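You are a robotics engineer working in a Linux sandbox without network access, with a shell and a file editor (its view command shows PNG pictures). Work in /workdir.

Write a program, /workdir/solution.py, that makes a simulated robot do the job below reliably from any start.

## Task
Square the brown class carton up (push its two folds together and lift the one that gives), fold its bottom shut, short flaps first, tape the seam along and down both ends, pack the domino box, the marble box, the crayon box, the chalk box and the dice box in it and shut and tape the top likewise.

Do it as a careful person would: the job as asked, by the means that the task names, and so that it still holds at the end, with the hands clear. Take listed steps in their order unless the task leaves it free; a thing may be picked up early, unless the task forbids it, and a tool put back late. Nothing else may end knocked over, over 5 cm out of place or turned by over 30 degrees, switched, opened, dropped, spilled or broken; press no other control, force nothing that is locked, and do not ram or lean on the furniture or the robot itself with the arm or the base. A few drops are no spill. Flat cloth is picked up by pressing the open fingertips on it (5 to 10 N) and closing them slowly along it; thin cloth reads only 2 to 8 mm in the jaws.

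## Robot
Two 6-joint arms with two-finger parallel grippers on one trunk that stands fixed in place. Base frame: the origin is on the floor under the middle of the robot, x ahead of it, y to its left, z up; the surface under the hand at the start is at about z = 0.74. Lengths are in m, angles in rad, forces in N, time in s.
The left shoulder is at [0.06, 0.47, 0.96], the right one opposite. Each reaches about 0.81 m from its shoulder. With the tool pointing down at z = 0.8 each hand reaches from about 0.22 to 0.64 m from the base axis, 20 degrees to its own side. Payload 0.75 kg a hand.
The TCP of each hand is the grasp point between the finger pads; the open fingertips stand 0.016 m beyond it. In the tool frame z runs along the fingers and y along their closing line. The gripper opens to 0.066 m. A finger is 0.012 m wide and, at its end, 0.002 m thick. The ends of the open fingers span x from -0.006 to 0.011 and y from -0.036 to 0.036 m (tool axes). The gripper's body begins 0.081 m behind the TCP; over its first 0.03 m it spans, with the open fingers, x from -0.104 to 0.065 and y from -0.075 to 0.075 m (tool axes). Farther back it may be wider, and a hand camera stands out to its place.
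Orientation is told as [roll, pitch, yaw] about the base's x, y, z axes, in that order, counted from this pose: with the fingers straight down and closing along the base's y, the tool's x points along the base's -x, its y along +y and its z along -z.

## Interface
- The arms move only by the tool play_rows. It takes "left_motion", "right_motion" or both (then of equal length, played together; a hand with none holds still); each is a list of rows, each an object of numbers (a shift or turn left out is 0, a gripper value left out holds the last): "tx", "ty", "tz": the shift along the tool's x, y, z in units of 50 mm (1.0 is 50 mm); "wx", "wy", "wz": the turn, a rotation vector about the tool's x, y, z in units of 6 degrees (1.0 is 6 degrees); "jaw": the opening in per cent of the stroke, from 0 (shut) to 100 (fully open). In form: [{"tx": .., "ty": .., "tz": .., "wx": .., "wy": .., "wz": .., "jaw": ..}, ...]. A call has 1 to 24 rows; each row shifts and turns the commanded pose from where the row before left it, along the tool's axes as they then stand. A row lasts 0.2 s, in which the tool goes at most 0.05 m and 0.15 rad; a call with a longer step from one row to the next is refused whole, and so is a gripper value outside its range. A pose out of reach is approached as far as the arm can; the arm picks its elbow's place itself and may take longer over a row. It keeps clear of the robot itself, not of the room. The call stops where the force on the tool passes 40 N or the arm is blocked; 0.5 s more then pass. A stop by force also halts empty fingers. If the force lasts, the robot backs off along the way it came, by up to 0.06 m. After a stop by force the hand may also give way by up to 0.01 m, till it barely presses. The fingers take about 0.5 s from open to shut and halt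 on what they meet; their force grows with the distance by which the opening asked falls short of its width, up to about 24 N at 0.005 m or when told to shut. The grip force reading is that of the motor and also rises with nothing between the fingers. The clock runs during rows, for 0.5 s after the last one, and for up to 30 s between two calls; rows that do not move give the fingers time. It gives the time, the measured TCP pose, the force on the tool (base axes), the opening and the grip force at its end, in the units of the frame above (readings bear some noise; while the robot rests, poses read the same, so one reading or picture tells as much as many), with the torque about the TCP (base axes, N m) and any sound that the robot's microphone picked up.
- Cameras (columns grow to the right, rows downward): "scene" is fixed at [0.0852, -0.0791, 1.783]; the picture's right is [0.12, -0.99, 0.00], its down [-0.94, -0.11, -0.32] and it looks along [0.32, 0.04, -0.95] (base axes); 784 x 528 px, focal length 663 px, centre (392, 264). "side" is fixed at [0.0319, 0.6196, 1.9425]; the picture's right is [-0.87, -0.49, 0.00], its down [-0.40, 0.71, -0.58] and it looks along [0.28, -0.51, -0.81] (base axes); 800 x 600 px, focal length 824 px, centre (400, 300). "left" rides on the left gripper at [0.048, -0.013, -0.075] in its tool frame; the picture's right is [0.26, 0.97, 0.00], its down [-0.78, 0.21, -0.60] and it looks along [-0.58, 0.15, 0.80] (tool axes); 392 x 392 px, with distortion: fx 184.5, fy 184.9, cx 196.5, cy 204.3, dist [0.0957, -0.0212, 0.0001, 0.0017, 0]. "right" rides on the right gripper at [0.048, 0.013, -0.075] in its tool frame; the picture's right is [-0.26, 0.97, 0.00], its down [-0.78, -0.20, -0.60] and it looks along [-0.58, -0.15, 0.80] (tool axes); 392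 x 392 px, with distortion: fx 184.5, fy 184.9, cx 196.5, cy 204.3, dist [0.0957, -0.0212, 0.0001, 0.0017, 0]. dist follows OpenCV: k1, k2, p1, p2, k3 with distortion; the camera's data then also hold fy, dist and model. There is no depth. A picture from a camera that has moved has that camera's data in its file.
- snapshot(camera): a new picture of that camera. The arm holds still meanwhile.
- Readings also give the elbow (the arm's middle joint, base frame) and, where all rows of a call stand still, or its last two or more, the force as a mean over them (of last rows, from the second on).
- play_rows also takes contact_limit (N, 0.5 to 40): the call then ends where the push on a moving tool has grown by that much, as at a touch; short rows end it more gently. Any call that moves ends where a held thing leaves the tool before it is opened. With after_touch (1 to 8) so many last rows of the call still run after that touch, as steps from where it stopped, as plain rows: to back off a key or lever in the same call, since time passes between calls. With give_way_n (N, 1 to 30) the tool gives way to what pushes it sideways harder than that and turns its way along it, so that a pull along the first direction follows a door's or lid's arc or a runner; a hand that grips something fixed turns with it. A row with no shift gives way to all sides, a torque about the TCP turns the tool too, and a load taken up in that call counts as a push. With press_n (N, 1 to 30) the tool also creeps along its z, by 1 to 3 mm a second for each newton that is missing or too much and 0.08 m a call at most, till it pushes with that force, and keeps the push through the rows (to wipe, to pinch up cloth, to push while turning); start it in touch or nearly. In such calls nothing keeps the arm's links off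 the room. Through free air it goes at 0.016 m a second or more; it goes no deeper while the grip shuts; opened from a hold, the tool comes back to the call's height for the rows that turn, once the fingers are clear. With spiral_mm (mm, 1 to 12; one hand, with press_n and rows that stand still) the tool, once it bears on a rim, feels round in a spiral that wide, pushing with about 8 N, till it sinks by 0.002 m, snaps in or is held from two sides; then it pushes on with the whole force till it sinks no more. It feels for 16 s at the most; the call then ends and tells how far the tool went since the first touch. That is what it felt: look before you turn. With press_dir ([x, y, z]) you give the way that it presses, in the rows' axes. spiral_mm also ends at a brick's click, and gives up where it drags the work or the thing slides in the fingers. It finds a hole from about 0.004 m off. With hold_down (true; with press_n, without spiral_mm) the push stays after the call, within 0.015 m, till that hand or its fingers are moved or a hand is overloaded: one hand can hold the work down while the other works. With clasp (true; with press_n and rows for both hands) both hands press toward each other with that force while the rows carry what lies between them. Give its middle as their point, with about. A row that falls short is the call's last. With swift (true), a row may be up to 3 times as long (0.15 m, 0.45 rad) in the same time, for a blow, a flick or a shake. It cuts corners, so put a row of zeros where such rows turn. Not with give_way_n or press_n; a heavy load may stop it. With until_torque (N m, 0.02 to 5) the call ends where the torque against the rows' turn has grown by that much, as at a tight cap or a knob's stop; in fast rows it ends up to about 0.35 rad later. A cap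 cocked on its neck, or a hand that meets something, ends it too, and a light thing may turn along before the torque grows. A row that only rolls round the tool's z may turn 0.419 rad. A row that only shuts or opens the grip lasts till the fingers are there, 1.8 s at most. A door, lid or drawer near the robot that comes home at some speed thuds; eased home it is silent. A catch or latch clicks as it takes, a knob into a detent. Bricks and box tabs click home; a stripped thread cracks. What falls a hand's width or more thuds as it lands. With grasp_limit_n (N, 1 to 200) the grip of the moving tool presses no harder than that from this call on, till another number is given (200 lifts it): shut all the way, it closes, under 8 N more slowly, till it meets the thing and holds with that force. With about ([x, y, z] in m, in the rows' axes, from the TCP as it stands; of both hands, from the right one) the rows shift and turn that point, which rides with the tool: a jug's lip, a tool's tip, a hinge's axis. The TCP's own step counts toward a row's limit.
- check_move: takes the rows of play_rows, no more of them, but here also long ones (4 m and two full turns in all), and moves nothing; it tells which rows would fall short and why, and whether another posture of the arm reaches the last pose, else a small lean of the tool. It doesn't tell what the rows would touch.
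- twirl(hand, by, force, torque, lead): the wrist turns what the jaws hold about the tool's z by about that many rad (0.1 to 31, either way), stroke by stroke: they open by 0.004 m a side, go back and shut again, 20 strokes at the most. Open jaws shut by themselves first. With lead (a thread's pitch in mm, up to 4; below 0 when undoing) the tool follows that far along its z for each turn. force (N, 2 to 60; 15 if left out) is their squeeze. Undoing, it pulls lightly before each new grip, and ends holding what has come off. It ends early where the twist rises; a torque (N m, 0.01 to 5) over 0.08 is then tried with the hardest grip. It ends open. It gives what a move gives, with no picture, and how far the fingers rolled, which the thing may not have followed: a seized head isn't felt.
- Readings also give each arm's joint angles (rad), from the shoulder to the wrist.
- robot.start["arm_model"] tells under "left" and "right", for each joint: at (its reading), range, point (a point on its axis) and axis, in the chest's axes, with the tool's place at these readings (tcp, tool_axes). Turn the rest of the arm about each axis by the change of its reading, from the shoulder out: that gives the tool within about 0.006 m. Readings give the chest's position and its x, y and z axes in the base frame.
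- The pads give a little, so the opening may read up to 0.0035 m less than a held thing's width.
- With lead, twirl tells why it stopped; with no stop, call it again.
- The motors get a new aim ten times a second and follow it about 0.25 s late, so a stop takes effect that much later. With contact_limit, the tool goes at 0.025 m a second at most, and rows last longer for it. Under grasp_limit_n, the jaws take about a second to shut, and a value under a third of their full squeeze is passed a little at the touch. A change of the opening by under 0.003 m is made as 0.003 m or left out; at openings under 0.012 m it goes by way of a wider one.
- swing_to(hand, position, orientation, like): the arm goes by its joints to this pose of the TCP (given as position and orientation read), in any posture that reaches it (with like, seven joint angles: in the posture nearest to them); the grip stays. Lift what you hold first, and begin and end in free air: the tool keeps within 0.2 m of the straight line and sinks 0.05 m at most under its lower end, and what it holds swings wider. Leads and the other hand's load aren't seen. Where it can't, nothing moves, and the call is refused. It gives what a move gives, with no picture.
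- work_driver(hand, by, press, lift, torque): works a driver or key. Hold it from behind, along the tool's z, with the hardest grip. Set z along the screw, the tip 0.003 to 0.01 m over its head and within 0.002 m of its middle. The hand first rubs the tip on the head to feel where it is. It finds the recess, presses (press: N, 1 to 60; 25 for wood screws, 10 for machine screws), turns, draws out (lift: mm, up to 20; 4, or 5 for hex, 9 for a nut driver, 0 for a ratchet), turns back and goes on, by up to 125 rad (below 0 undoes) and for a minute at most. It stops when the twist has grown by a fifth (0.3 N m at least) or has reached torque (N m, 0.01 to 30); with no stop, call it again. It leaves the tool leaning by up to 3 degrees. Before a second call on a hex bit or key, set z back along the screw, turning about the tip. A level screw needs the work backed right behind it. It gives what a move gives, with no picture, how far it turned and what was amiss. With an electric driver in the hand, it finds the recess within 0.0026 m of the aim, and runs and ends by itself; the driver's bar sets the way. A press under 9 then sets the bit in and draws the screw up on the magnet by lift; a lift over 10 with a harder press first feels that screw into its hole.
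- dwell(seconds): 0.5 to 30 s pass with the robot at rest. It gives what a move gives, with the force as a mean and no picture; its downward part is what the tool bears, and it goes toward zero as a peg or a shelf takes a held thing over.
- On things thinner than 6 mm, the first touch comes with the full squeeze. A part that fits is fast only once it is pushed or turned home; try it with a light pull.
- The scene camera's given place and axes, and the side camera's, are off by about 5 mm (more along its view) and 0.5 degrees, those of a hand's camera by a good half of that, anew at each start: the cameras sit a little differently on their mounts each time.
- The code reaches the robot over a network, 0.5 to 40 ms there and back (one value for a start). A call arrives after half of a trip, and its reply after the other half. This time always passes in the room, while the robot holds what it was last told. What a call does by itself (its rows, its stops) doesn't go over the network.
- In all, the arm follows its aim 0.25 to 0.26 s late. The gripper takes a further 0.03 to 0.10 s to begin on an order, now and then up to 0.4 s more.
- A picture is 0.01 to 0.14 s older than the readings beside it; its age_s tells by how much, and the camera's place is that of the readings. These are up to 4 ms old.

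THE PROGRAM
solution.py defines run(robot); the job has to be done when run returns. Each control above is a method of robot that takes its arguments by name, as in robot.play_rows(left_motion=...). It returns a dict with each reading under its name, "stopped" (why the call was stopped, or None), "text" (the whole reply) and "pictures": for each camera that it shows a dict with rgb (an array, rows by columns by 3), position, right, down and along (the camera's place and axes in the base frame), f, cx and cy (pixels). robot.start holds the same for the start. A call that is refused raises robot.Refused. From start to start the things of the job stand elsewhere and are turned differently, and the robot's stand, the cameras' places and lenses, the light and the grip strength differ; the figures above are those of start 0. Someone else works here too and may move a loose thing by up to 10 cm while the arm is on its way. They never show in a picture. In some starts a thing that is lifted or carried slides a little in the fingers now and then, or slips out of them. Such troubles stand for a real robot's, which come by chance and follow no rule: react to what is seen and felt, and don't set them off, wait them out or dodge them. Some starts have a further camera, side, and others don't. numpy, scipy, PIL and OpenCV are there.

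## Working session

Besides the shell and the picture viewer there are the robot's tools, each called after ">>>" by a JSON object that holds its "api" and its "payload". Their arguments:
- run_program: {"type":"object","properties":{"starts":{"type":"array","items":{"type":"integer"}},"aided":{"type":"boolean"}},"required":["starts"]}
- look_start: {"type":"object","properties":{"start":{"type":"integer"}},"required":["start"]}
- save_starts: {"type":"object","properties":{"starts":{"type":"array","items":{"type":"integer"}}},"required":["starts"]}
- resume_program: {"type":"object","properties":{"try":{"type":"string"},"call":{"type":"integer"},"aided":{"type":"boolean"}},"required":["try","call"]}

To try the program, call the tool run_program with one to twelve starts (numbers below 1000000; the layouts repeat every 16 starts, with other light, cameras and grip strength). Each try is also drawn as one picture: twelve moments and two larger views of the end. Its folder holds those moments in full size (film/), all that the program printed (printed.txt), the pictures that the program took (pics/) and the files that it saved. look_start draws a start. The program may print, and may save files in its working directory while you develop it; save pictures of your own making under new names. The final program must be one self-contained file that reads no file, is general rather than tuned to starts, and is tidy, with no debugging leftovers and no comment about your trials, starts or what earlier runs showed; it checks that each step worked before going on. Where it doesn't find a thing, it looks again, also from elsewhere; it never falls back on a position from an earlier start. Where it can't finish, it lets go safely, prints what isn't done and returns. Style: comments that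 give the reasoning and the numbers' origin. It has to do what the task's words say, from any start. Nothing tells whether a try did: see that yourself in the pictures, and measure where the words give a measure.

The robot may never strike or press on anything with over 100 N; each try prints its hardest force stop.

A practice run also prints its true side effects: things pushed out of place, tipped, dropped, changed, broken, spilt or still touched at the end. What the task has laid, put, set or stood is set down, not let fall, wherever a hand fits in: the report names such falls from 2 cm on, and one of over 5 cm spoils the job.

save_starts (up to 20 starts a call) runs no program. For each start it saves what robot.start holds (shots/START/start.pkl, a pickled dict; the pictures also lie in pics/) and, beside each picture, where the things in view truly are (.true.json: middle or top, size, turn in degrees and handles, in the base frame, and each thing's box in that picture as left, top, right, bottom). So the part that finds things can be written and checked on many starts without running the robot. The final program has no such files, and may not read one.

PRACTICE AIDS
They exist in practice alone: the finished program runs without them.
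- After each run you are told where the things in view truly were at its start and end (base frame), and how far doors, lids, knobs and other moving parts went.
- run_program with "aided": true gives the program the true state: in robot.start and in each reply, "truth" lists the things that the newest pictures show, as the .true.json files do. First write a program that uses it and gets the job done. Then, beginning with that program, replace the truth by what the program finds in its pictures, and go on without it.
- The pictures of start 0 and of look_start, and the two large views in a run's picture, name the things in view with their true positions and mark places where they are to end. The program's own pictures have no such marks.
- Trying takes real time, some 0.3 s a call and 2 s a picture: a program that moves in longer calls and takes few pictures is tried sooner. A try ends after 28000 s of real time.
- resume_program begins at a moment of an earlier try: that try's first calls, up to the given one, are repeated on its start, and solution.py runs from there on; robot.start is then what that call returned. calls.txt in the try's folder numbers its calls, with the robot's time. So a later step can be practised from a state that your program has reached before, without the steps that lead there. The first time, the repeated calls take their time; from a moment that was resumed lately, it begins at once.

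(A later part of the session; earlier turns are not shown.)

>>> {"api": "run_program", "payload": {"starts": [86,87,88,89,90,91,92,93,94,95]}}

```text
start 86: the program ran to its end; ended at 2404 s after 1429 calls; force stops 0; side effects: none; picture: runs/134_start86/film.png
truly, at the start (base frame, m): brown class carton middle [0.427, -0.073, 0.742], turned -87.0 degrees; domino box middle [0.507, 0.305, 0.767], turned 164.0 degrees; brown class carton inside top [0.382, -0.075, 0.828], turned -87.0 degrees; marble box middle [0.64, 0.286, 0.768], turned 157.0 degrees; crayon box middle [0.582, 0.126, 0.763], turned 159.0 degrees; chalk box middle [0.474, 0.211, 0.762], turned 166.0 degrees; dice box middle [0.609, 0.208, 0.765], turned 163.0 degrees; brown class carton left bottom flap middle [0.335, -0.043, 0.749], turned to 0.0 degrees (shut 90.0, open 0.0); brown class carton front bottom flap middle [0.333, -0.078, 0.742], turned to 0.0 degrees (shut 90.0, open 0.0); brown class carton left wall middle [0.425, -0.038, 0.749], turned to 2.0 degrees (shut 90.0, open 0.0); brown class carton back bottom flap middle [0.342, -0.248, 0.752], turned to 0.0 degrees (shut 90.0, open 0.0); goods board middle [0.546, 0.228, 0.744], turned 71.0 degrees; brown class carton right bottom flap middle [0.347, -0.282, 0.745], turned to -0.0 degrees (shut 90.0, open 0.0); brown class carton back wall middle [0.435, -0.243, 0.752], turned to 178.0 degrees (shut 90.0, open 0.0); brown class carton left top flap middle [0.515, -0.034, 0.749], turned to 0.0 degrees (shut 90.0, open 0.0); brown class carton front top flap middle [0.521, -0.069, 0.742], turned to 0.0 degrees (shut 90.0, open 0.0)
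truly, at the end (base frame, m): brown class carton middle [0.431, -0.098, 0.792], turned -47.0 degrees; domino box middle [0.425, -0.165, 0.765], turned 132.0 degrees; brown class carton inside top [0.367, -0.157, 0.748], turned -47.0 degrees; marble box middle [0.382, -0.235, 0.766], turned -48.0 degrees; crayon box middle [0.296, -0.143, 0.761], turned 134.0 degrees; chalk box middle [0.354, -0.083, 0.76], turned 132.0 degrees; dice box middle [0.305, -0.149, 0.791], turned 133.0 degrees
truly, parts that move: brown class carton left bottom flap turns from 90 (shut) to 0 (open) degrees: 0 at the start, -5.3 to 126.4 on the way, 89.7 at the end; brown class carton front bottom flap turns from 90 (shut) to 0 (open) degrees: 0 at the start, -26.1 to 90.3 on the way, 90 at the end; brown class carton left wall turns from 90 (shut) to 0 (open) degrees: 2 at the start, 2 to 135 on the way, 89.5 at the end; brown class carton back bottom flap turns from 90 (shut) to 0 (open) degrees: 0 at the start, -31.7 to 90.3 on the way, 90 at the end; brown class carton right bottom flap turns from 90 (shut) to 0 (open) degrees: -0 at the start, -2.2 to 114.3 on the way, 89.7 at the end; brown class carton back wall turns from 90 (shut) to 0 (open) degrees: 178 at the start, 45 to 178 on the way, 90.5 at the end; brown class carton left top flap turns from 90 (shut) to 0 (open) degrees: 0 at the start, -1.4 to 105.9 on the way, 90 at the end; brown class carton front top flap turns from 90 (shut) to 0 (open) degrees: 0 at the start, -25.5 to 90.3 on the way, 90.3 at the end
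Trying to shut the bottom and tape one half of it: stopped in row 15 (right hand): the held thing left the tool; the commanded pose is now the measured one.
Trying to tape the other half of the top: stopped in row 9 (right hand): the held thing left the tool; the commanded pose is now the measured one.
The carton is packed and taped.

start 87: the program ran to its end; ended at 1528 s after 860 calls; force stops 0; side effects: none; picture: runs/134_start87/film.png
truly, at the start (base frame, m): brown class carton middle [0.358, -0.093, 0.742], turned -81.0 degrees; domino box middle [0.428, 0.225, 0.767], turned -107.0 degrees; brown class carton inside top [0.314, -0.1, 0.828], turned -81.0 degrees; marble box middle [0.449, 0.358, 0.768], turned -114.0 degrees; crayon box middle [0.608, 0.298, 0.763], turned -112.0 degrees; chalk box middle [0.522, 0.191, 0.762], turned -105.0 degrees; dice box middle [0.527, 0.326, 0.765], turned -108.0 degrees; brown class carton left wall middle [0.353, -0.058, 0.749], turned to 2.0 degrees (shut 90.0, open 0.0); brown class carton front top flap middle [0.451, -0.079, 0.742], turned to 0.0 degrees (shut 90.0, open 0.0); brown class carton left top flap middle [0.442, -0.045, 0.749], turned to 0.0 degrees (shut 90.0, open 0.0); brown class carton back wall middle [0.384, -0.261, 0.752], turned to 178.0 degrees (shut 90.0, open 0.0); brown class carton front bottom flap middle [0.265, -0.107, 0.742], turned to 0.0 degrees (shut 90.0, open 0.0); brown class carton back top flap middle [0.476, -0.247, 0.752], turned to 0.0 degrees (shut 90.0, open 0.0); brown class carton left bottom flap middle [0.264, -0.072, 0.749], turned to 0.0 degrees (shut 90.0, open 0.0); goods board middle [0.506, 0.263, 0.744], turned 160.0 degrees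; brown class carton back bottom flap middle [0.291, -0.275, 0.752], turned to 0.0 degrees (shut 90.0, open 0.0)
truly, at the end (base frame, m): brown class carton middle [0.295, -0.229, 0.792], turned 133.0 degrees; domino box middle [0.298, -0.17, 0.765], turned -50.0 degrees; brown class carton inside top [0.358, -0.17, 0.748], turned 133.0 degrees; marble box middle [0.344, -0.097, 0.766], turned -50.0 degrees; crayon box middle [0.628, 0.274, 0.776], turned -172.0 degrees; chalk box middle [0.525, 0.189, 0.762], turned -106.0 degrees; dice box middle [0.53, 0.324, 0.765], turned -110.0 degrees
truly, parts that move: brown class carton left wall turns from 90 (shut) to 0 (open) degrees: 2 at the start, 2 to 135 on the way, 91.1 at the end; brown class carton front top flap turns from 90 (shut) to 0 (open) degrees: 0 at the start, -24.4 to 5.3 on the way, -8.5 at the end; brown class carton left top flap turns from 90 (shut) to 0 (open) degrees: 0 at the start, -0.8 to 0 on the way, -0.5 at the end; brown class carton back wall turns from 90 (shut) to 0 (open) degrees: 178 at the start, 45 to 178 on the way, 88.9 at the end; brown class carton front bottom flap turns from 90 (shut) to 0 (open) degrees: 0 at the start, -24.9 to 90.3 on the way, 90 at the end; brown class carton back top flap turns from 90 (shut) to 0 (open) degrees: 0 at the start, -31 to 17.4 on the way, -12 at the end; brown class carton left bottom flap turns from 90 (shut) to 0 (open) degrees: 0 at the start, -5.9 to 125.8 on the way, 89.8 at the end; brown class carton back bottom flap turns from 90 (shut) to 0 (open) degrees: 0 at the start, -32.6 to 90.3 on the way, 90 at the end
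Trying to pack the domino box: stopped in row 5 (left hand): the held thing left the tool; the commanded pose is now the measured one.
Trying to pack the domino box: stopped in row 6 (left hand): the held thing left the tool; the commanded pose is now the measured one.
Trying to pack the crayon box: the crayon box is not in the fingers.
Trying to pack the crayon box: the crayon box is not in the fingers.
Trying to pack the crayon box: the crayon box is not in the fingers.
Trying to pack the crayon box: the crayon box is not in the fingers.
Trying to pack the crayon box: the crayon box is not in the fingers.
Trying to pack the crayon box: the crayon box is not in the fingers.
Trying to pack the crayon box: the crayon box is not in the fingers.
Trying to pack the crayon box: the crayon box is not in the fingers.
Trying to pack the crayon box: the crayon box is not in the fingers.
Not done: pack the crayon box; pack the chalk box; pack the dice box; shut the top and tape one half of it; turn the carton round; tape the other half of the top; put the tape gun back.

start 88: the program ran to its end; ended at 1935 s after 1098 calls; force stops 0; side effects: none; picture: runs/134_start88/film.png
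truly, at the start (base frame, m): domino box middle [0.448, 0.252, 0.767], turned 175.0 degrees; brown class carton inside top [0.394, -0.152, 0.828], turned -100.0 degrees; marble box middle [0.583, 0.259, 0.768], turned 168.0 degrees; crayon box middle [0.556, 0.091, 0.763], turned 170.0 degrees; chalk box middle [0.434, 0.153, 0.762], turned 177.0 degrees; dice box middle [0.567, 0.176, 0.765], turned 174.0 degrees; brown class carton front bottom flap middle [0.345, -0.144, 0.742], turned to 0.0 degrees (shut 90.0, open 0.0); brown class carton left bottom flap middle [0.355, -0.11, 0.749], turned to 0.0 degrees (shut 90.0, open 0.0); brown class carton left wall middle [0.444, -0.125, 0.749], turned to 2.0 degrees (shut 90.0, open 0.0); brown class carton back bottom flap middle [0.316, -0.311, 0.752], turned to 0.0 degrees (shut 90.0, open 0.0); brown class carton back wall middle [0.409, -0.327, 0.752], turned to 178.0 degrees (shut 90.0, open 0.0); brown class carton left top flap middle [0.533, -0.141, 0.749], turned to 0.0 degrees (shut 90.0, open 0.0); brown class carton front top flap middle [0.53, -0.176, 0.742], turned to 0.0 degrees (shut 90.0, open 0.0); brown class carton right bottom flap middle [0.314, -0.347, 0.745], turned to -0.0 degrees (shut 90.0, open 0.0); goods board middle [0.501, 0.184, 0.744], turned 82.0 degrees; brown class carton right wall middle [0.403, -0.362, 0.745], turned to 2.0 degrees (shut 90.0, open 0.0)
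truly, at the end (base frame, m): brown class carton middle [0.429, -0.098, 0.792], turned -47.0 degrees; domino box middle [0.424, -0.167, 0.765], turned 133.0 degrees; brown class carton inside top [0.365, -0.157, 0.748], turned -47.0 degrees; crayon box middle [0.293, -0.152, 0.761], turned 133.0 degrees; chalk box middle [0.354, -0.093, 0.76], turned 133.0 degrees; dice box middle [0.304, -0.159, 0.791], turned 134.0 degrees
truly, parts that move: brown class carton front bottom flap turns from 90 (shut) to 0 (open) degrees: 0 at the start, -25.1 to 90.3 on the way, 90 at the end; brown class carton left bottom flap turns from 90 (shut) to 0 (open) degrees: 0 at the start, -1.7 to 126 on the way, 89.7 at the end; brown class carton left wall turns from 90 (shut) to 0 (open) degrees: 2 at the start, 2 to 135 on the way, 88.5 at the end; brown class carton back bottom flap turns from 90 (shut) to 0 (open) degrees: 0 at the start, -32.4 to 90.3 on the way, 90 at the end; brown class carton back wall turns from 90 (shut) to 0 (open) degrees: 178 at the start, 45 to 178 on the way, 91.5 at the end; brown class carton left top flap turns from 90 (shut) to 0 (open) degrees: 0 at the start, -1.3 to 108 on the way, 89.9 at the end; brown class carton front top flap turns from 90 (shut) to 0 (open) degrees: 0 at the start, -22.5 to 90.3 on the way, 90.2 at the end; brown class carton right bottom flap turns from 90 (shut) to 0 (open) degrees: -0 at the start, -2.2 to 115.2 on the way, 89.7 at the end
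The carton is packed and taped.

start 89: the program ran to its end; ended at 2108 s after 1212 calls; force stops 0; side effects: none; picture: runs/134_start89/film.png
truly, at the start (base frame, m): brown class carton middle [0.41, -0.146, 0.742], turned -70.0 degrees; domino box middle [0.448, 0.272, 0.767], turned 131.0 degrees; brown class carton inside top [0.368, -0.161, 0.828], turned -70.0 degrees; marble box middle [0.55, 0.184, 0.768], turned 124.0 degrees; crayon box middle [0.414, 0.081, 0.763], turned 126.0 degrees; chalk box middle [0.369, 0.21, 0.762], turned 133.0 degrees; dice box middle [0.481, 0.135, 0.765], turned 130.0 degrees; goods board middle [0.439, 0.186, 0.744], turned 38.0 degrees; brown class carton front bottom flap middle [0.322, -0.178, 0.742], turned to 0.0 degrees (shut 90.0, open 0.0); brown class carton left bottom flap middle [0.314, -0.144, 0.749], turned to 0.0 degrees (shut 90.0, open 0.0); brown class carton left wall middle [0.399, -0.113, 0.749], turned to 2.0 degrees (shut 90.0, open 0.0); brown class carton back bottom flap middle [0.379, -0.338, 0.752], turned to 0.0 degrees (shut 90.0, open 0.0); brown class carton back wall middle [0.467, -0.307, 0.752], turned to 178.0 degrees (shut 90.0, open 0.0); brown class carton left top flap middle [0.483, -0.083, 0.749], turned to 0.0 degrees (shut 90.0, open 0.0); brown class carton front top flap middle [0.499, -0.115, 0.742], turned to 0.0 degrees (shut 90.0, open 0.0); brown class carton back top flap middle [0.556, -0.275, 0.752], turned to 0.0 degrees (shut 90.0, open 0.0)
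truly, at the end (base frame, m): brown class carton middle [0.426, -0.095, 0.792], turned -45.0 degrees; domino box middle [0.43, -0.162, 0.765], turned 133.0 degrees; brown class carton inside top [0.365, -0.156, 0.748], turned -45.0 degrees; marble box middle [0.389, -0.238, 0.766], turned -44.0 degrees; crayon box middle [0.296, -0.151, 0.761], turned -46.0 degrees; chalk box middle [0.354, -0.088, 0.76], turned -46.0 degrees; dice box middle [0.303, -0.153, 0.791], turned 136.0 degrees; blue tape gun middle [0.426, -0.557, 0.769], turned 27.0 degrees
truly, parts that move: brown class carton front bottom flap turns from 90 (shut) to 0 (open) degrees: 0 at the start, -27.7 to 90.3 on the way, 90 at the end; brown class carton left bottom flap turns from 90 (shut) to 0 (open) degrees: 0 at the start, -3 to 123.7 on the way, 89.7 at the end; brown class carton left wall turns from 90 (shut) to 0 (open) degrees: 2 at the start, 2 to 135 on the way, 89.7 at the end; brown class carton back bottom flap turns from 90 (shut) to 0 (open) degrees: 0 at the start, -28 to 90.3 on the way, 90 at the end; brown class carton back wall turns from 90 (shut) to 0 (open) degrees: 178 at the start, 45 to 178 on the way, 90.3 at the end; brown class carton left top flap turns from 90 (shut) to 0 (open) degrees: 0 at the start, -1.8 to 110.1 on the way, 90 at the end; brown class carton front top flap turns from 90 (shut) to 0 (open) degrees: 0 at the start, -25 to 90.3 on the way, 90.3 at the end; brown class carton back top flap turns from 90 (shut) to 0 (open) degrees: 0 at the start, -28 to 90.3 on the way, 90.3 at the end
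The carton is packed and taped.

start 90: the program ran to its end; ended at 1961 s after 1098 calls; force stops 0; side effects: none; picture: runs/134_start90/film.png
truly, at the start (base frame, m): brown class carton middle [0.469, -0.203, 0.742], turned -63.0 degrees; domino box middle [0.53, 0.037, 0.767], turned -16.0 degrees; brown class carton inside top [0.43, -0.223, 0.828], turned -63.0 degrees; marble box middle [0.397, 0.056, 0.768], turned -23.0 degrees; crayon box middle [0.454, 0.216, 0.763], turned -21.0 degrees; chalk box middle [0.563, 0.132, 0.762], turned -14.0 degrees; dice box middle [0.428, 0.134, 0.765], turned -17.0 degrees; brown class carton back bottom flap middle [0.462, -0.397, 0.752], turned to 0.0 degrees (shut 90.0, open 0.0); brown class carton back wall middle [0.546, -0.355, 0.752], turned to 178.0 degrees (shut 90.0, open 0.0); brown class carton right bottom flap middle [0.482, -0.427, 0.745], turned to -0.0 degrees (shut 90.0, open 0.0); brown class carton front bottom flap middle [0.386, -0.246, 0.742], turned to 0.0 degrees (shut 90.0, open 0.0); brown class carton right wall middle [0.562, -0.387, 0.745], turned to 2.0 degrees (shut 90.0, open 0.0); brown class carton left bottom flap middle [0.373, -0.212, 0.749], turned to 0.0 degrees (shut 90.0, open 0.0); brown class carton left wall middle [0.454, -0.172, 0.749], turned to 2.0 degrees (shut 90.0, open 0.0); goods board middle [0.491, 0.114, 0.744], turned -109.0 degrees; brown class carton back top flap middle [0.63, -0.313, 0.752], turned to 0.0 degrees (shut 90.0, open 0.0)
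truly, at the end (base frame, m): brown class carton middle [0.433, -0.097, 0.792], turned -46.0 degrees; domino box middle [0.427, -0.164, 0.765], turned 133.0 degrees; brown class carton inside top [0.37, -0.157, 0.748], turned -46.0 degrees; marble box middle [0.384, -0.238, 0.766], turned -47.0 degrees; crayon box middle [0.297, -0.149, 0.761], turned 135.0 degrees; chalk box middle [0.356, -0.085, 0.76], turned -46.0 degrees; dice box middle [0.307, -0.151, 0.791], turned -47.0 degrees; blue tape gun middle [0.475, -0.6, 0.769], turned 8.0 degrees
truly, parts that move: brown class carton back bottom flap turns from 90 (shut) to 0 (open) degrees: 0 at the start, -31.9 to 90.3 on the way, 90 at the end; brown class carton back wall turns from 90 (shut) to 0 (open) degrees: 178 at the start, 45 to 178 on the way, 91.3 at the end; brown class carton right bottom flap turns from 90 (shut) to 0 (open) degrees: -0 at the start, -1.8 to 119.2 on the way, 89.7 at the end; brown class carton front bottom flap turns from 90 (shut) to 0 (open) degrees: 0 at the start, -24.7 to 90.3 on the way, 90 at the end; brown class carton right wall turns from 90 (shut) to 0 (open) degrees: 2 at the start, 2 to 135 on the way, 88.7 at the end; brown class carton left bottom flap turns from 90 (shut) to 0 (open) degrees: 0 at the start, -0.7 to 126.4 on the way, 89.7 at the end; brown class carton left wall turns from 90 (shut) to 0 (open) degrees: 2 at the start, 2 to 135 on the way, 88.7 at the end; brown class carton back top flap turns from 90 (shut) to 0 (open) degrees: 0 at the start, -28.9 to 90.3 on the way, 90 at the end
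The carton is packed and taped.

start 91: the program ran to its end; ended at 2204 s after 1315 calls; force stops 0; side effects: none; picture: runs/134_start91/film.png
truly, at the start (base frame, m): domino box middle [0.586, 0.092, 0.767], turned -6.0 degrees; brown class carton inside top [0.386, -0.111, 0.828], turned -102.0 degrees; marble box middle [0.452, 0.086, 0.768], turned -13.0 degrees; crayon box middle [0.479, 0.254, 0.763], turned -11.0 degrees; chalk box middle [0.601, 0.191, 0.762], turned -4.0 degrees; dice box middle [0.468, 0.168, 0.765], turned -7.0 degrees; brown class carton left bottom flap middle [0.35, -0.067, 0.749], turned to 0.0 degrees (shut 90.0, open 0.0); brown class carton front bottom flap middle [0.338, -0.101, 0.742], turned to 0.0 degrees (shut 90.0, open 0.0); brown class carton left wall middle [0.437, -0.087, 0.749], turned to 2.0 degrees (shut 90.0, open 0.0); brown class carton back bottom flap middle [0.302, -0.267, 0.752], turned to 0.0 degrees (shut 90.0, open 0.0); brown class carton right bottom flap middle [0.298, -0.302, 0.745], turned to -0.0 degrees (shut 90.0, open 0.0); brown class carton back wall middle [0.394, -0.287, 0.752], turned to 178.0 degrees (shut 90.0, open 0.0); brown class carton left top flap middle [0.525, -0.106, 0.749], turned to 0.0 degrees (shut 90.0, open 0.0); brown class carton front top flap middle [0.522, -0.141, 0.742], turned to 0.0 degrees (shut 90.0, open 0.0); brown class carton right wall middle [0.386, -0.321, 0.745], turned to 2.0 degrees (shut 90.0, open 0.0); goods board middle [0.534, 0.16, 0.744], turned -99.0 degrees
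truly, at the end (base frame, m): brown class carton middle [0.423, -0.107, 0.792], turned -48.0 degrees; domino box middle [0.42, -0.173, 0.765], turned 131.0 degrees; brown class carton inside top [0.359, -0.165, 0.748], turned -48.0 degrees; marble box middle [0.374, -0.243, 0.766], turned 134.0 degrees; crayon box middle [0.285, -0.147, 0.761], turned 132.0 degrees; chalk box middle [0.351, -0.092, 0.76], turned -49.0 degrees; dice box middle [0.294, -0.152, 0.791], turned -48.0 degrees
truly, parts that move: brown class carton left bottom flap turns from 90 (shut) to 0 (open) degrees: 0 at the start, -1.4 to 126.4 on the way, 89.7 at the end; brown class carton front bottom flap turns from 90 (shut) to 0 (open) degrees: 0 at the start, -27.3 to 90.3 on the way, 90 at the end; brown class carton left wall turns from 90 (shut) to 0 (open) degrees: 2 at the start, 2 to 135 on the way, 89.9 at the end; brown class carton back bottom flap turns from 90 (shut) to 0 (open) degrees: 0 at the start, -28.8 to 90.3 on the way, 90 at the end; brown class carton right bottom flap turns from 90 (shut) to 0 (open) degrees: -0 at the start, -0 to 118 on the way, 89.7 at the end; brown class carton back wall turns from 90 (shut) to 0 (open) degrees: 178 at the start, 45 to 178 on the way, 90.1 at the end; brown class carton left top flap turns from 90 (shut) to 0 (open) degrees: 0 at the start, -1.5 to 109.3 on the way, 90 at the end; brown class carton front top flap turns from 90 (shut) to 0 (open) degrees: 0 at the start, -25.5 to 90.3 on the way, 90.3 at the end
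Trying to tape the other half of the bottom: the gun has slipped in the fingers.
While coming away: stopped in row 7 (right hand): the held thing left the tool; the commanded pose is now the measured one.
Trying to tape the other half of the bottom: stopped in row 4 (right hand): the held thing left the tool; the commanded pose is now the measured one.
Trying to tape the other half of the bottom: stopped in row 14 (right hand): the held thing left the tool; the commanded pose is now the measured one.
Trying to pack the crayon box: stopped in row 6 (left hand): the held thing left the tool; the commanded pose is now the measured one.
The carton is packed and taped.

start 92: the program ran to its end; ended at 2098 s after 1239 calls; force stops 0; side effects: none; picture: runs/134_start92/film.png
truly, at the start (base frame, m): brown class carton middle [0.396, -0.162, 0.742], turned -101.0 degrees; domino box middle [0.512, 0.089, 0.767], turned 15.0 degrees; brown class carton inside top [0.352, -0.153, 0.828], turned -101.0 degrees; marble box middle [0.389, 0.036, 0.768], turned 8.0 degrees; crayon box middle [0.355, 0.203, 0.763], turned 10.0 degrees; chalk box middle [0.492, 0.187, 0.762], turned 17.0 degrees; dice box middle [0.375, 0.119, 0.765], turned 14.0 degrees; goods board middle [0.439, 0.135, 0.744], turned -78.0 degrees; brown class carton back wall middle [0.363, -0.329, 0.752], turned to 178.0 degrees (shut 90.0, open 0.0); brown class carton back bottom flap middle [0.27, -0.31, 0.752], turned to 0.0 degrees (shut 90.0, open 0.0); brown class carton left wall middle [0.402, -0.128, 0.749], turned to 2.0 degrees (shut 90.0, open 0.0); brown class carton front bottom flap middle [0.304, -0.144, 0.742], turned to 0.0 degrees (shut 90.0, open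 0.0); brown class carton left bottom flap middle [0.314, -0.11, 0.749], turned to 0.0 degrees (shut 90.0, open 0.0); brown class carton back top flap middle [0.455, -0.347, 0.752], turned to 0.0 degrees (shut 90.0, open 0.0); brown class carton front top flap middle [0.488, -0.18, 0.742], turned to 0.0 degrees (shut 90.0, open 0.0); brown class carton left top flap middle [0.491, -0.145, 0.749], turned to 0.0 degrees (shut 90.0, open 0.0)
truly, at the end (base frame, m): brown class carton middle [0.429, -0.113, 0.792], turned -48.0 degrees; domino box middle [0.427, -0.177, 0.765], turned 124.0 degrees; brown class carton inside top [0.365, -0.171, 0.748], turned -48.0 degrees; marble box middle [0.38, -0.249, 0.766], turned -48.0 degrees; crayon box middle [0.297, -0.158, 0.761], turned 133.0 degrees; chalk box middle [0.352, -0.102, 0.76], turned -55.0 degrees; dice box middle [0.306, -0.164, 0.791], turned -46.0 degrees
truly, parts that move: brown class carton back wall turns from 90 (shut) to 0 (open) degrees: 178 at the start, 45 to 178 on the way, 90.3 at the end; brown class carton back bottom flap turns from 90 (shut) to 0 (open) degrees: 0 at the start, -33.1 to 90.3 on the way, 90 at the end; brown class carton left wall turns from 90 (shut) to 0 (open) degrees: 2 at the start, 2 to 135 on the way, 89.7 at the end; brown class carton front bottom flap turns from 90 (shut) to 0 (open) degrees: 0 at the start, -18.6 to 90.3 on the way, 90 at the end; brown class carton left bottom flap turns from 90 (shut) to 0 (open) degrees: 0 at the start, -11 to 125.7 on the way, 89.7 at the end; brown class carton back top flap turns from 90 (shut) to 0 (open) degrees: 0 at the start, -27.5 to 90.3 on the way, 90.2 at the end; brown class carton front top flap turns from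 90 (shut) to 0 (open) degrees: 0 at the start, -23.2 to 90.3 on the way, 90.2 at the end; brown class carton left top flap turns from 90 (shut) to 0 (open) degrees: 0 at the start, -1.4 to 108.5 on the way, 89.9 at the end
Trying to shut the bottom and tape one half of it: there is nothing under the left hand to press on.
The carton is packed and taped.

start 93: the program ran to its end; ended at 2211 s after 1323 calls; force stops 0; side effects: none; picture: runs/134_start93/film.png
truly, at the start (base frame, m): domino box middle [0.381, 0.269, 0.767], turned -96.0 degrees; brown class carton inside top [0.372, -0.059, 0.828], turned -62.0 degrees; marble box middle [0.376, 0.404, 0.768], turned -103.0 degrees; crayon box middle [0.543, 0.375, 0.763], turned -101.0 degrees; chalk box middle [0.48, 0.254, 0.762], turned -94.0 degrees; dice box middle [0.458, 0.387, 0.765], turned -97.0 degrees; goods board middle [0.45, 0.321, 0.744], turned 171.0 degrees; brown class carton left bottom flap middle [0.315, -0.049, 0.749], turned to 0.0 degrees (shut 90.0, open 0.0); brown class carton front bottom flap middle [0.328, -0.082, 0.742], turned to 0.0 degrees (shut 90.0, open 0.0); brown class carton left wall middle [0.395, -0.008, 0.749], turned to 2.0 degrees (shut 90.0, open 0.0); brown class carton left top flap middle [0.475, 0.034, 0.749], turned to 0.0 degrees (shut 90.0, open 0.0); brown class carton back bottom flap middle [0.406, -0.233, 0.752], turned to 0.0 degrees (shut 90.0, open 0.0); brown class carton front top flap middle [0.494, 0.005, 0.742], turned to 0.0 degrees (shut 90.0, open 0.0); brown class carton back wall middle [0.49, -0.189, 0.752], turned to 178.0 degrees (shut 90.0, open 0.0); brown class carton right bottom flap middle [0.426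, -0.262, 0.745], turned to -0.0 degrees (shut 90.0, open 0.0); brown class carton right wall middle [0.506, -0.221, 0.745], turned to 2.0 degrees (shut 90.0, open 0.0)
truly, at the end (base frame, m): brown class carton middle [0.436, -0.094, 0.792], turned -48.0 degrees; domino box middle [0.431, -0.158, 0.765], turned 133.0 degrees; brown class carton inside top [0.371, -0.152, 0.748], turned -48.0 degrees; marble box middle [0.388, -0.228, 0.766], turned 129.0 degrees; crayon box middle [0.301, -0.138, 0.761], turned -48.0 degrees; chalk box middle [0.363, -0.081, 0.76], turned -48.0 degrees; dice box middle [0.307, -0.144, 0.791], turned -48.0 degrees
truly, parts that move: brown class carton left bottom flap turns from 90 (shut) to 0 (open) degrees: 0 at the start, -7.2 to 127.4 on the way, 89.7 at the end; brown class carton front bottom flap turns from 90 (shut) to 0 (open) degrees: 0 at the start, -28.3 to 90.3 on the way, 90 at the end; brown class carton left wall turns from 90 (shut) to 0 (open) degrees: 2 at the start, 2 to 135 on the way, 89.1 at the end; brown class carton left top flap turns from 90 (shut) to 0 (open) degrees: 0 at the start, -1 to 107.2 on the way, 89.9 at the end; brown class carton back bottom flap turns from 90 (shut) to 0 (open) degrees: 0 at the start, -29.6 to 90.3 on the way, 90 at the end; brown class carton front top flap turns from 90 (shut) to 0 (open) degrees: 0 at the start, -26.4 to 90.3 on the way, 90.2 at the end; brown class carton back wall turns from 90 (shut) to 0 (open) degrees: 178 at the start, 45 to 178 on the way, 90.9 at the end; brown class carton right bottom flap turns from 90 (shut) to 0 (open) degrees: -0 at the start, -1.3 to 115.4 on the way, 89.7 at the end
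Trying to shut the bottom and tape one half of it: stopped in row 9 (right hand): the held thing left the tool; the commanded pose is now the measured one.
Trying to pack the marble box: stopped in row 4 (left hand): the held thing left the tool; the commanded pose is now the measured one.
Trying to pack the marble box: stopped in row 6 (right hand): the held thing left the tool; the commanded pose is now the measured one.
The carton is packed and taped.

start 94: the program ran to its end; ended at 2192 s after 1277 calls; force stops 0; side effects: none; picture: runs/134_start94/film.png
truly, at the start (base frame, m): brown class carton middle [0.386, -0.141, 0.742], turned -107.0 degrees; domino box middle [0.382, 0.201, 0.767], turned -174.0 degrees; brown class carton inside top [0.344, -0.128, 0.828], turned -107.0 degrees; marble box middle [0.513, 0.234, 0.768], turned 179.0 degrees; crayon box middle [0.52, 0.064, 0.763], turned -179.0 degrees; chalk box middle [0.388, 0.101, 0.762], turned -172.0 degrees; dice box middle [0.513, 0.15, 0.765], turned -175.0 degrees; brown class carton left bottom flap middle [0.311, -0.081, 0.749], turned to 0.0 degrees (shut 90.0, open 0.0); brown class carton front bottom flap middle [0.296, -0.113, 0.742], turned to 0.0 degrees (shut 90.0, open 0.0); brown class carton left wall middle [0.396, -0.107, 0.749], turned to 2.0 degrees (shut 90.0, open 0.0); goods board middle [0.448, 0.144, 0.744], turned 93.0 degrees; brown class carton back bottom flap middle [0.246, -0.275, 0.752], turned to 0.0 degrees (shut 90.0, open 0.0); brown class carton back wall middle [0.336, -0.303, 0.752], turned to 178.0 degrees (shut 90.0, open 0.0); brown class carton left top flap middle [0.482, -0.134, 0.749], turned to 0.0 degrees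 (shut 90.0, open 0.0); brown class carton front top flap middle [0.476, -0.168, 0.742], turned to 0.0 degrees (shut 90.0, open 0.0); brown class carton right bottom flap middle [0.24, -0.31, 0.745], turned to -0.0 degrees (shut 90.0, open 0.0)
truly, at the end (base frame, m): brown class carton middle [0.427, -0.092, 0.792], turned -47.0 degrees; domino box middle [0.43, -0.16, 0.765], turned 133.0 degrees; brown class carton inside top [0.363, -0.151, 0.748], turned -47.0 degrees; marble box middle [0.379, -0.231, 0.766], turned -46.0 degrees; crayon box middle [0.293, -0.14, 0.761], turned 134.0 degrees; chalk box middle [0.353, -0.077, 0.76], turned -47.0 degrees; dice box middle [0.305, -0.147, 0.791], turned 134.0 degrees; blue tape gun middle [0.402, -0.534, 0.769], turned -14.0 degrees
truly, parts that move: brown class carton left bottom flap turns from 90 (shut) to 0 (open) degrees: 0 at the start, -0.3 to 126.2 on the way, 89.7 at the end; brown class carton front bottom flap turns from 90 (shut) to 0 (open) degrees: 0 at the start, -23.7 to 90.3 on the way, 90 at the end; brown class carton left wall turns from 90 (shut) to 0 (open) degrees: 2 at the start, 2 to 135 on the way, 89 at the end; brown class carton back bottom flap turns from 90 (shut) to 0 (open) degrees: 0 at the start, -32.1 to 90.3 on the way, 90 at the end; brown class carton back wall turns from 90 (shut) to 0 (open) degrees: 178 at the start, 45 to 178 on the way, 91 at the end; brown class carton left top flap turns from 90 (shut) to 0 (open) degrees: 0 at the start, -1 to 107.9 on the way, 90 at the end; brown class carton front top flap turns from 90 (shut) to 0 (open) degrees: 0 at the start, -22.3 to 90.3 on the way, 90.3 at the end; brown class carton right bottom flap turns from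 90 (shut) to 0 (open) degrees: -0 at the start, -2.9 to 116.4 on the way, 89.7 at the end
Trying to tape the other half of the top: the gun has slipped in the fingers.
The carton is packed and taped.

start 95: the program ran to its end; ended at 1856 s after 1069 calls; force stops 0; side effects: none; picture: runs/134_start95/film.png
truly, at the start (base frame, m): brown class carton middle [0.442, -0.092, 0.742], turned -98.0 degrees; domino box middle [0.48, 0.326, 0.767], turned 138.0 degrees; brown class carton inside top [0.398, -0.085, 0.828], turned -98.0 degrees; marble box middle [0.592, 0.252, 0.768], turned 131.0 degrees; crayon box middle [0.471, 0.133, 0.763], turned 133.0 degrees; chalk box middle [0.41, 0.255, 0.762], turned 140.0 degrees; dice box middle [0.53, 0.195, 0.765], turned 137.0 degrees; brown class carton left bottom flap middle [0.358, -0.044, 0.749], turned to 0.0 degrees (shut 90.0, open 0.0); brown class carton front bottom flap middle [0.349, -0.078, 0.742], turned to 0.0 degrees (shut 90.0, open 0.0); brown class carton left wall middle [0.447, -0.057, 0.749], turned to 2.0 degrees (shut 90.0, open 0.0); goods board middle [0.482, 0.24, 0.744], turned 45.0 degrees; brown class carton back bottom flap middle [0.325, -0.246, 0.752], turned to 0.0 degrees (shut 90.0, open 0.0); brown class carton left top flap middle [0.536, -0.07, 0.749], turned to 0.0 degrees (shut 90.0, open 0.0); brown class carton back wall middle [0.417, -0.26, 0.752], turned to 178.0 degrees (shut 90.0, open 0.0); brown class carton front top flap middle [0.535, -0.105, 0.742], turned to 0.0 degrees (shut 90.0, open 0.0); brown class carton back top flap middle [0.51, -0.273, 0.752], turned to 0.0 degrees (shut 90.0, open 0.0)
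truly, at the end (base frame, m): brown class carton middle [0.425, -0.102, 0.792], turned -48.0 degrees; domino box middle [0.424, -0.169, 0.765], turned 131.0 degrees; brown class carton inside top [0.361, -0.161, 0.748], turned -48.0 degrees; marble box middle [0.379, -0.239, 0.766], turned -50.0 degrees; crayon box middle [0.293, -0.147, 0.761], turned 129.0 degrees; dice box middle [0.3, -0.152, 0.791], turned 132.0 degrees; blue tape gun middle [0.424, -0.489, 0.769], turned -12.0 degrees
truly, parts that move: brown class carton left bottom flap turns from 90 (shut) to 0 (open) degrees: 0 at the start, -7.4 to 127.5 on the way, 89.7 at the end; brown class carton front bottom flap turns from 90 (shut) to 0 (open) degrees: 0 at the start, -30.8 to 90.3 on the way, 90 at the end; brown class carton left wall turns from 90 (shut) to 0 (open) degrees: 2 at the start, 2 to 135 on the way, 90.8 at the end; brown class carton back bottom flap turns from 90 (shut) to 0 (open) degrees: 0 at the start, -29.8 to 90.3 on the way, 90 at the end; brown class carton left top flap turns from 90 (shut) to 0 (open) degrees: 0 at the start, -2.1 to 109.5 on the way, 90 at the end; brown class carton back wall turns from 90 (shut) to 0 (open) degrees: 178 at the start, 45 to 178 on the way, 89.2 at the end; brown class carton front top flap turns from 90 (shut) to 0 (open) degrees: 0 at the start, -25 to 90.3 on the way, 90.3 at the end; brown class carton back top flap turns from 90 (shut) to 0 (open) degrees: 0 at the start, -29.7 to 90.3 on the way, 89.9 at the end
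The carton is packed and taped.
```

```bash
cd /workdir && cp solution.py dev/final_v1_9of10.py && cat dev/ends.py && python3 dev/ends.py 'runs/134_start*' ; ls runs/134_start87 runs/134_start87/pics | tail -40
```

```text
import sys,glob,cv2,numpy as np
ims=[]
for r in sys.argv[1:]:
    for d in sorted(glob.glob('/workdir/runs/'+r)):
        im=cv2.imread(d+'/film.png'); im=im[600:,:]; im=cv2.resize(im,None,fx=0.62,fy=0.62,interpolation=cv2.INTER_AREA)
        cv2.putText(im,d.split('/')[-1],(400,20),0,0.6,(255,255,255),2); ims.append(im)
if len(ims)%2: ims.append(ims[0]*0)
cv2.imwrite('/workdir/v/m.png',np.vstack([np.hstack(ims[i:i+2]) for i in range(0,len(ims),2)]))
744_scene.json
744_scene.png
749_left.json
749_left.png
757_left.json
757_left.png
765_left.json
765_left.png
776_scene.json
776_scene.png
780_left.json
780_left.png
788_left.json
788_left.png
799_scene.json
799_scene.png
804_left.json
804_left.png
812_left.json
812_left.png
825_scene.json
825_scene.png
830_left.json
830_left.png
838_left.json
838_left.png
846_left.json
846_left.png
854_left.json
854_left.png
863_left.json
863_left.png
871_left.json
871_left.png
882_scene.json
882_scene.png
887_left.json
887_left.png
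895_left.json
895_left.pngTraceback (most recent call last):
  File "/workdir/dev/ends.py", line 8, in <module>
    cv2.imwrite('/workdir/v/m.png',np.vstack([np.hstack(ims[i:i+2]) for i in range(0,len(ims),2)]))
                                   ~~~~~~~~~^^^^^^^^^^^^^^^^^^^^^^^^^^^^^^^^^^^^^^^^^^^^^^^^^^^^^^
    return _nx.concatenate(arrs, 0, dtype=dtype, casting=casting)
           ~~~~~~~~~~~~~~~^^^^^^^^^^^^^^^^^^^^^^^^^^^^^^^^^^^^^^^
ValueError: need at least one array to concatenate
```

View /workdir/runs/134_start87/film.png

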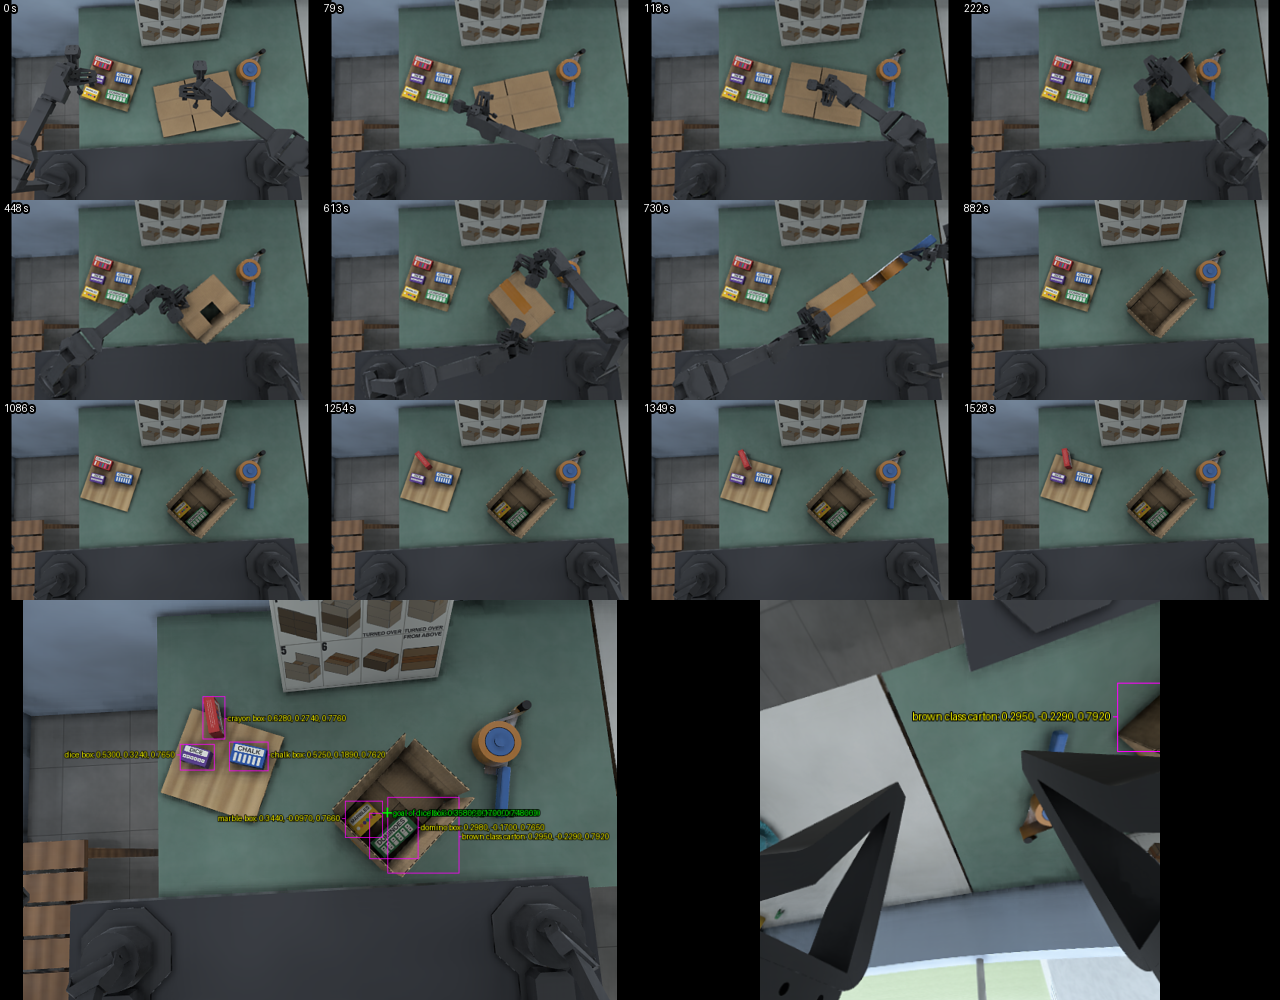

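```bash
cd /workdir && python3 dev/ends.py '134_start*'; grep -n "def \|^class " src/40_job.py | sed -n '/floor/,$p'; ls runs/134_start87/pics | grep png | tr '\n' ' ' | tail -c 900; echo; awk 'NR>=640 && NR<=720' runs/134_start87/calls.txt | cut -c1-170
```

```text
99:    def room_to_square(self, blank, floor=-1):
100:        def rooms():
107:    def make_room(self):
124:    def slide_flat(self, goal):
129:    def see_blank(self):
134:    def opened(self):
138:    def push_folds(self, blank):
166:    def square(self):
219:    def tube_pinch(tube, tilt, bend):
228:    def room_to_hold(self, carton, floor=-1):
229:        def rooms():
235:    def plan_stand_up(self, tube, tilt, bend, carton):
254:    def stand_up(self):
261:        def room(option, floor):
262:            def rooms():
290:    def leave(self, carton, *hands):
300:    def take_hold(self, hands=HANDS):
305:    def haul(self, goal, hands=HANDS, lift=0.0, pieces=2):
309:        def poses(part):
317:    def fetch(self):
331:    def spread_and_leave(self):
339:    def room_to_shut(self, carton, floor=-1):
340:        def rooms():
351:    def bench(self, rim):
357:    def keep_at_bench(self, needed):
374:    def shear(self, corner):
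386:    def true_up(self):
406:    def fold_short_flaps(self):
411:        def poses(angle):
430:    def crease_far_flap(self):
436:        def folder(angle):
450:    def fold_far_flap(self):
462:        def pusher(angle):
478:    def see_held(self, *sides):
486:    def fold_near_flap(self):
490:        def pusher(angle):
507:    def shut(self):
519:    def straddle(self):
528:    def way_to(gun):
531:        def path(option):
540:    def grip_gun(self, newtons):
545:    def take_gun(self):
568:    def find_gun(self, views=()):
579:    def room_behind(self, gun, floor=None):
586:    def gun_rest(self):
592:    def plan_lay_gun(self, gun, goal):
600:        def arc(place, camera, sweep):
604:        def room(path, floor=None):
612:    def plan_drag_gun(self, gun, goal):
620:        def room(shift, floor):
621:            def rooms():
631:    def plan_topple_gun(self, gun, goal):
637:        def poses(option):
641:        def room(option, floor):
648:    def lay_gun(self, goal):
659:        def lay():
672:    def bring_gun(self, goal, good_enough):
680:    def ready_gun(self):
684:    def return_gun(self):
687:    def put_gun_back(self):
699:    def tape_half(self):
728:    def seam_taped(self):
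732:    def turn_round(self):
739:    def plan_clasps(self, path, edge, options):
741:        def room(clasp):
749:    def carry(self, path, clasps, give, outcome):
753:        def poses(box, squeeze):
756:        def move(box, squeeze, step):
780:    def slide(self, goal, good_enough):
784:        def strokes():
806:    def turn_over(self):
808:        def plan(start):
829:    def floor(self, place):
835:    def box_in(self, views, name, near=None):
836:        def where(place):       # the gun is as blue as the chalk box
841:    def room_at_box(self, hand, name, pose, floor=-1):
843:        def rooms():
849:    def room_for_box(self, box, but):
852:    def stowing_grip(self, name, box):
856:    def fetching_grip(self, name, box):
858:        def room(grip, floor=-1):
865:    def plan_hand_over(self, name, grip):
869:        def room(spot, floor):
870:            def rooms():
884:    def draw_out(self, name):
889:        def stroke(side, out, along, pitch, camera):
894:        def room(option, floor):
895:            def rooms():
910:    def find_box(self, name):
915:    def take(self, hand, name, grip):
954:    def set_down(self, hand, pose):
965:    def stow(self, name):
983:    def get_box(self, name):
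1003:    def pack(self, name):
1024:    def come_away(self):
1045:    def look_again(self):
1054:    def persist(self, what, step):
1069:    def steps(self):
1070:        def sealing(side):
1080:def run(robot):
43_right.png 045_right.png 051_right.png 054_right.png 058_scene.png 059_scene.png 080_scene.png 138_scene.png 159_scene.png 174_scene.png 203_scene.png 220_scene.png 268_scene.png 293_scene.png 295_right.png 299_right.png 362_scene.png 364_right.png 384_scene.png 402_scene.png 413_right.png 417_right.png 477_scene.png 479_right.png 500_scene.png 531_scene.png 547_scene.png 550_left.png 565_scene.png 569_left.png 580_scene.png 584_left.png 603_right.png 625_right.png 627_scene.png 631_left.png 650_right.png 672_right.png 674_scene.png 680_left.png 692_scene.png 697_left.png 708_scene.png 713_left.png 728_scene.png 733_left.png 744_scene.png 749_left.png 757_left.png 765_left.png 776_scene.png 780_left.png 788_left.png 799_scene.png 804_left.png 812_left.png 825_scene.png 830_left.png 838_left.png 846_left.png 854_left.png 863_left.png 871_left.png 882_scene.png 887_left.png 895_left.png 
640 1102.8 s play_rows
641 1103.6 s play_rows
642 1104.5 s play_rows
643 1105.8 s play_rows
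644 1107.9 s play_rows
645 1113.2 s play_rows
646 1113.3 s snapshot
647 1120.7 s play_rows
648 1121.6 s play_rows
649 1122.8 s play_rows
650 1123.6 s play_rows
651 1123.6 s snapshot
652 1124.7 s play_rows
653 1125.5 s play_rows
654 1126.7 s play_rows
655 1127.4 s play_rows
656 1128.8 s play_rows
657 1129.5 s play_rows
658 1130.4 s play_rows
659 1131.8 s play_rows
660 1133.9 s play_rows
661 1139.2 s play_rows
662 1139.2 s snapshot
663 1146.7 s play_rows
664 1147.6 s play_rows
665 1148.7 s play_rows
666 1149.4 s play_rows
667 1149.5 s snapshot
668 1150.5 s play_rows
669 1151.2 s play_rows
670 1151.9 s play_rows
671 1152.7 s play_rows
672 1153.4 s play_rows
673 1154.5 s play_rows
674 1155.2 s play_rows
675 1156.8 s play_rows
676 1157.5 s play_rows
677 1158.5 s play_rows
678 1159.8 s play_rows
679 1161.9 s play_rows
680 1167.2 s play_rows
681 1168.1 s play_rows
682 1168.1 s snapshot
683 1175.4 s play_rows
684 1176.8 s play_rows
685 1177.9 s play_rows
686 1178.6 s play_rows
687 1178.6 s snapshot
688 1179.6 s play_rows
689 1180.3 s play_rows
690 1181.4 s play_rows
691 1182.5 s play_rows
692 1183.2 s play_rows
693 1184.2 s play_rows
694 1185.5 s play_rows
695 1187.6 s play_rows
696 1192.9 s play_rows
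697 1194.2 s play_rows
698 1194.2 s snapshot
699 1201.6 s play_rows
700 1203.3 s play_rows
701 1204.4 s play_rows
702 1205.2 s play_rows
703 1205.2 s snapshot
704 1206.3 s play_rows
705 1211.7 s play_rows
706 1213.4 s play_rows
707 1219.2 s play_rows
708 1220.1 s play_rows
709 1221.3 s play_rows
710 1222.0 s play_rows
711 1222.0 s snapshot
712 1223.1 s play_rows
713 1228.5 s play_rows
714 1229.4 s play_rows
715 1235.3 s play_rows
716 1236.6 s play_rows
717 1237.7 s play_rows
718 1238.5 s play_rows
719 1238.5 s snapshot
720 1239.4 s play_rows
```

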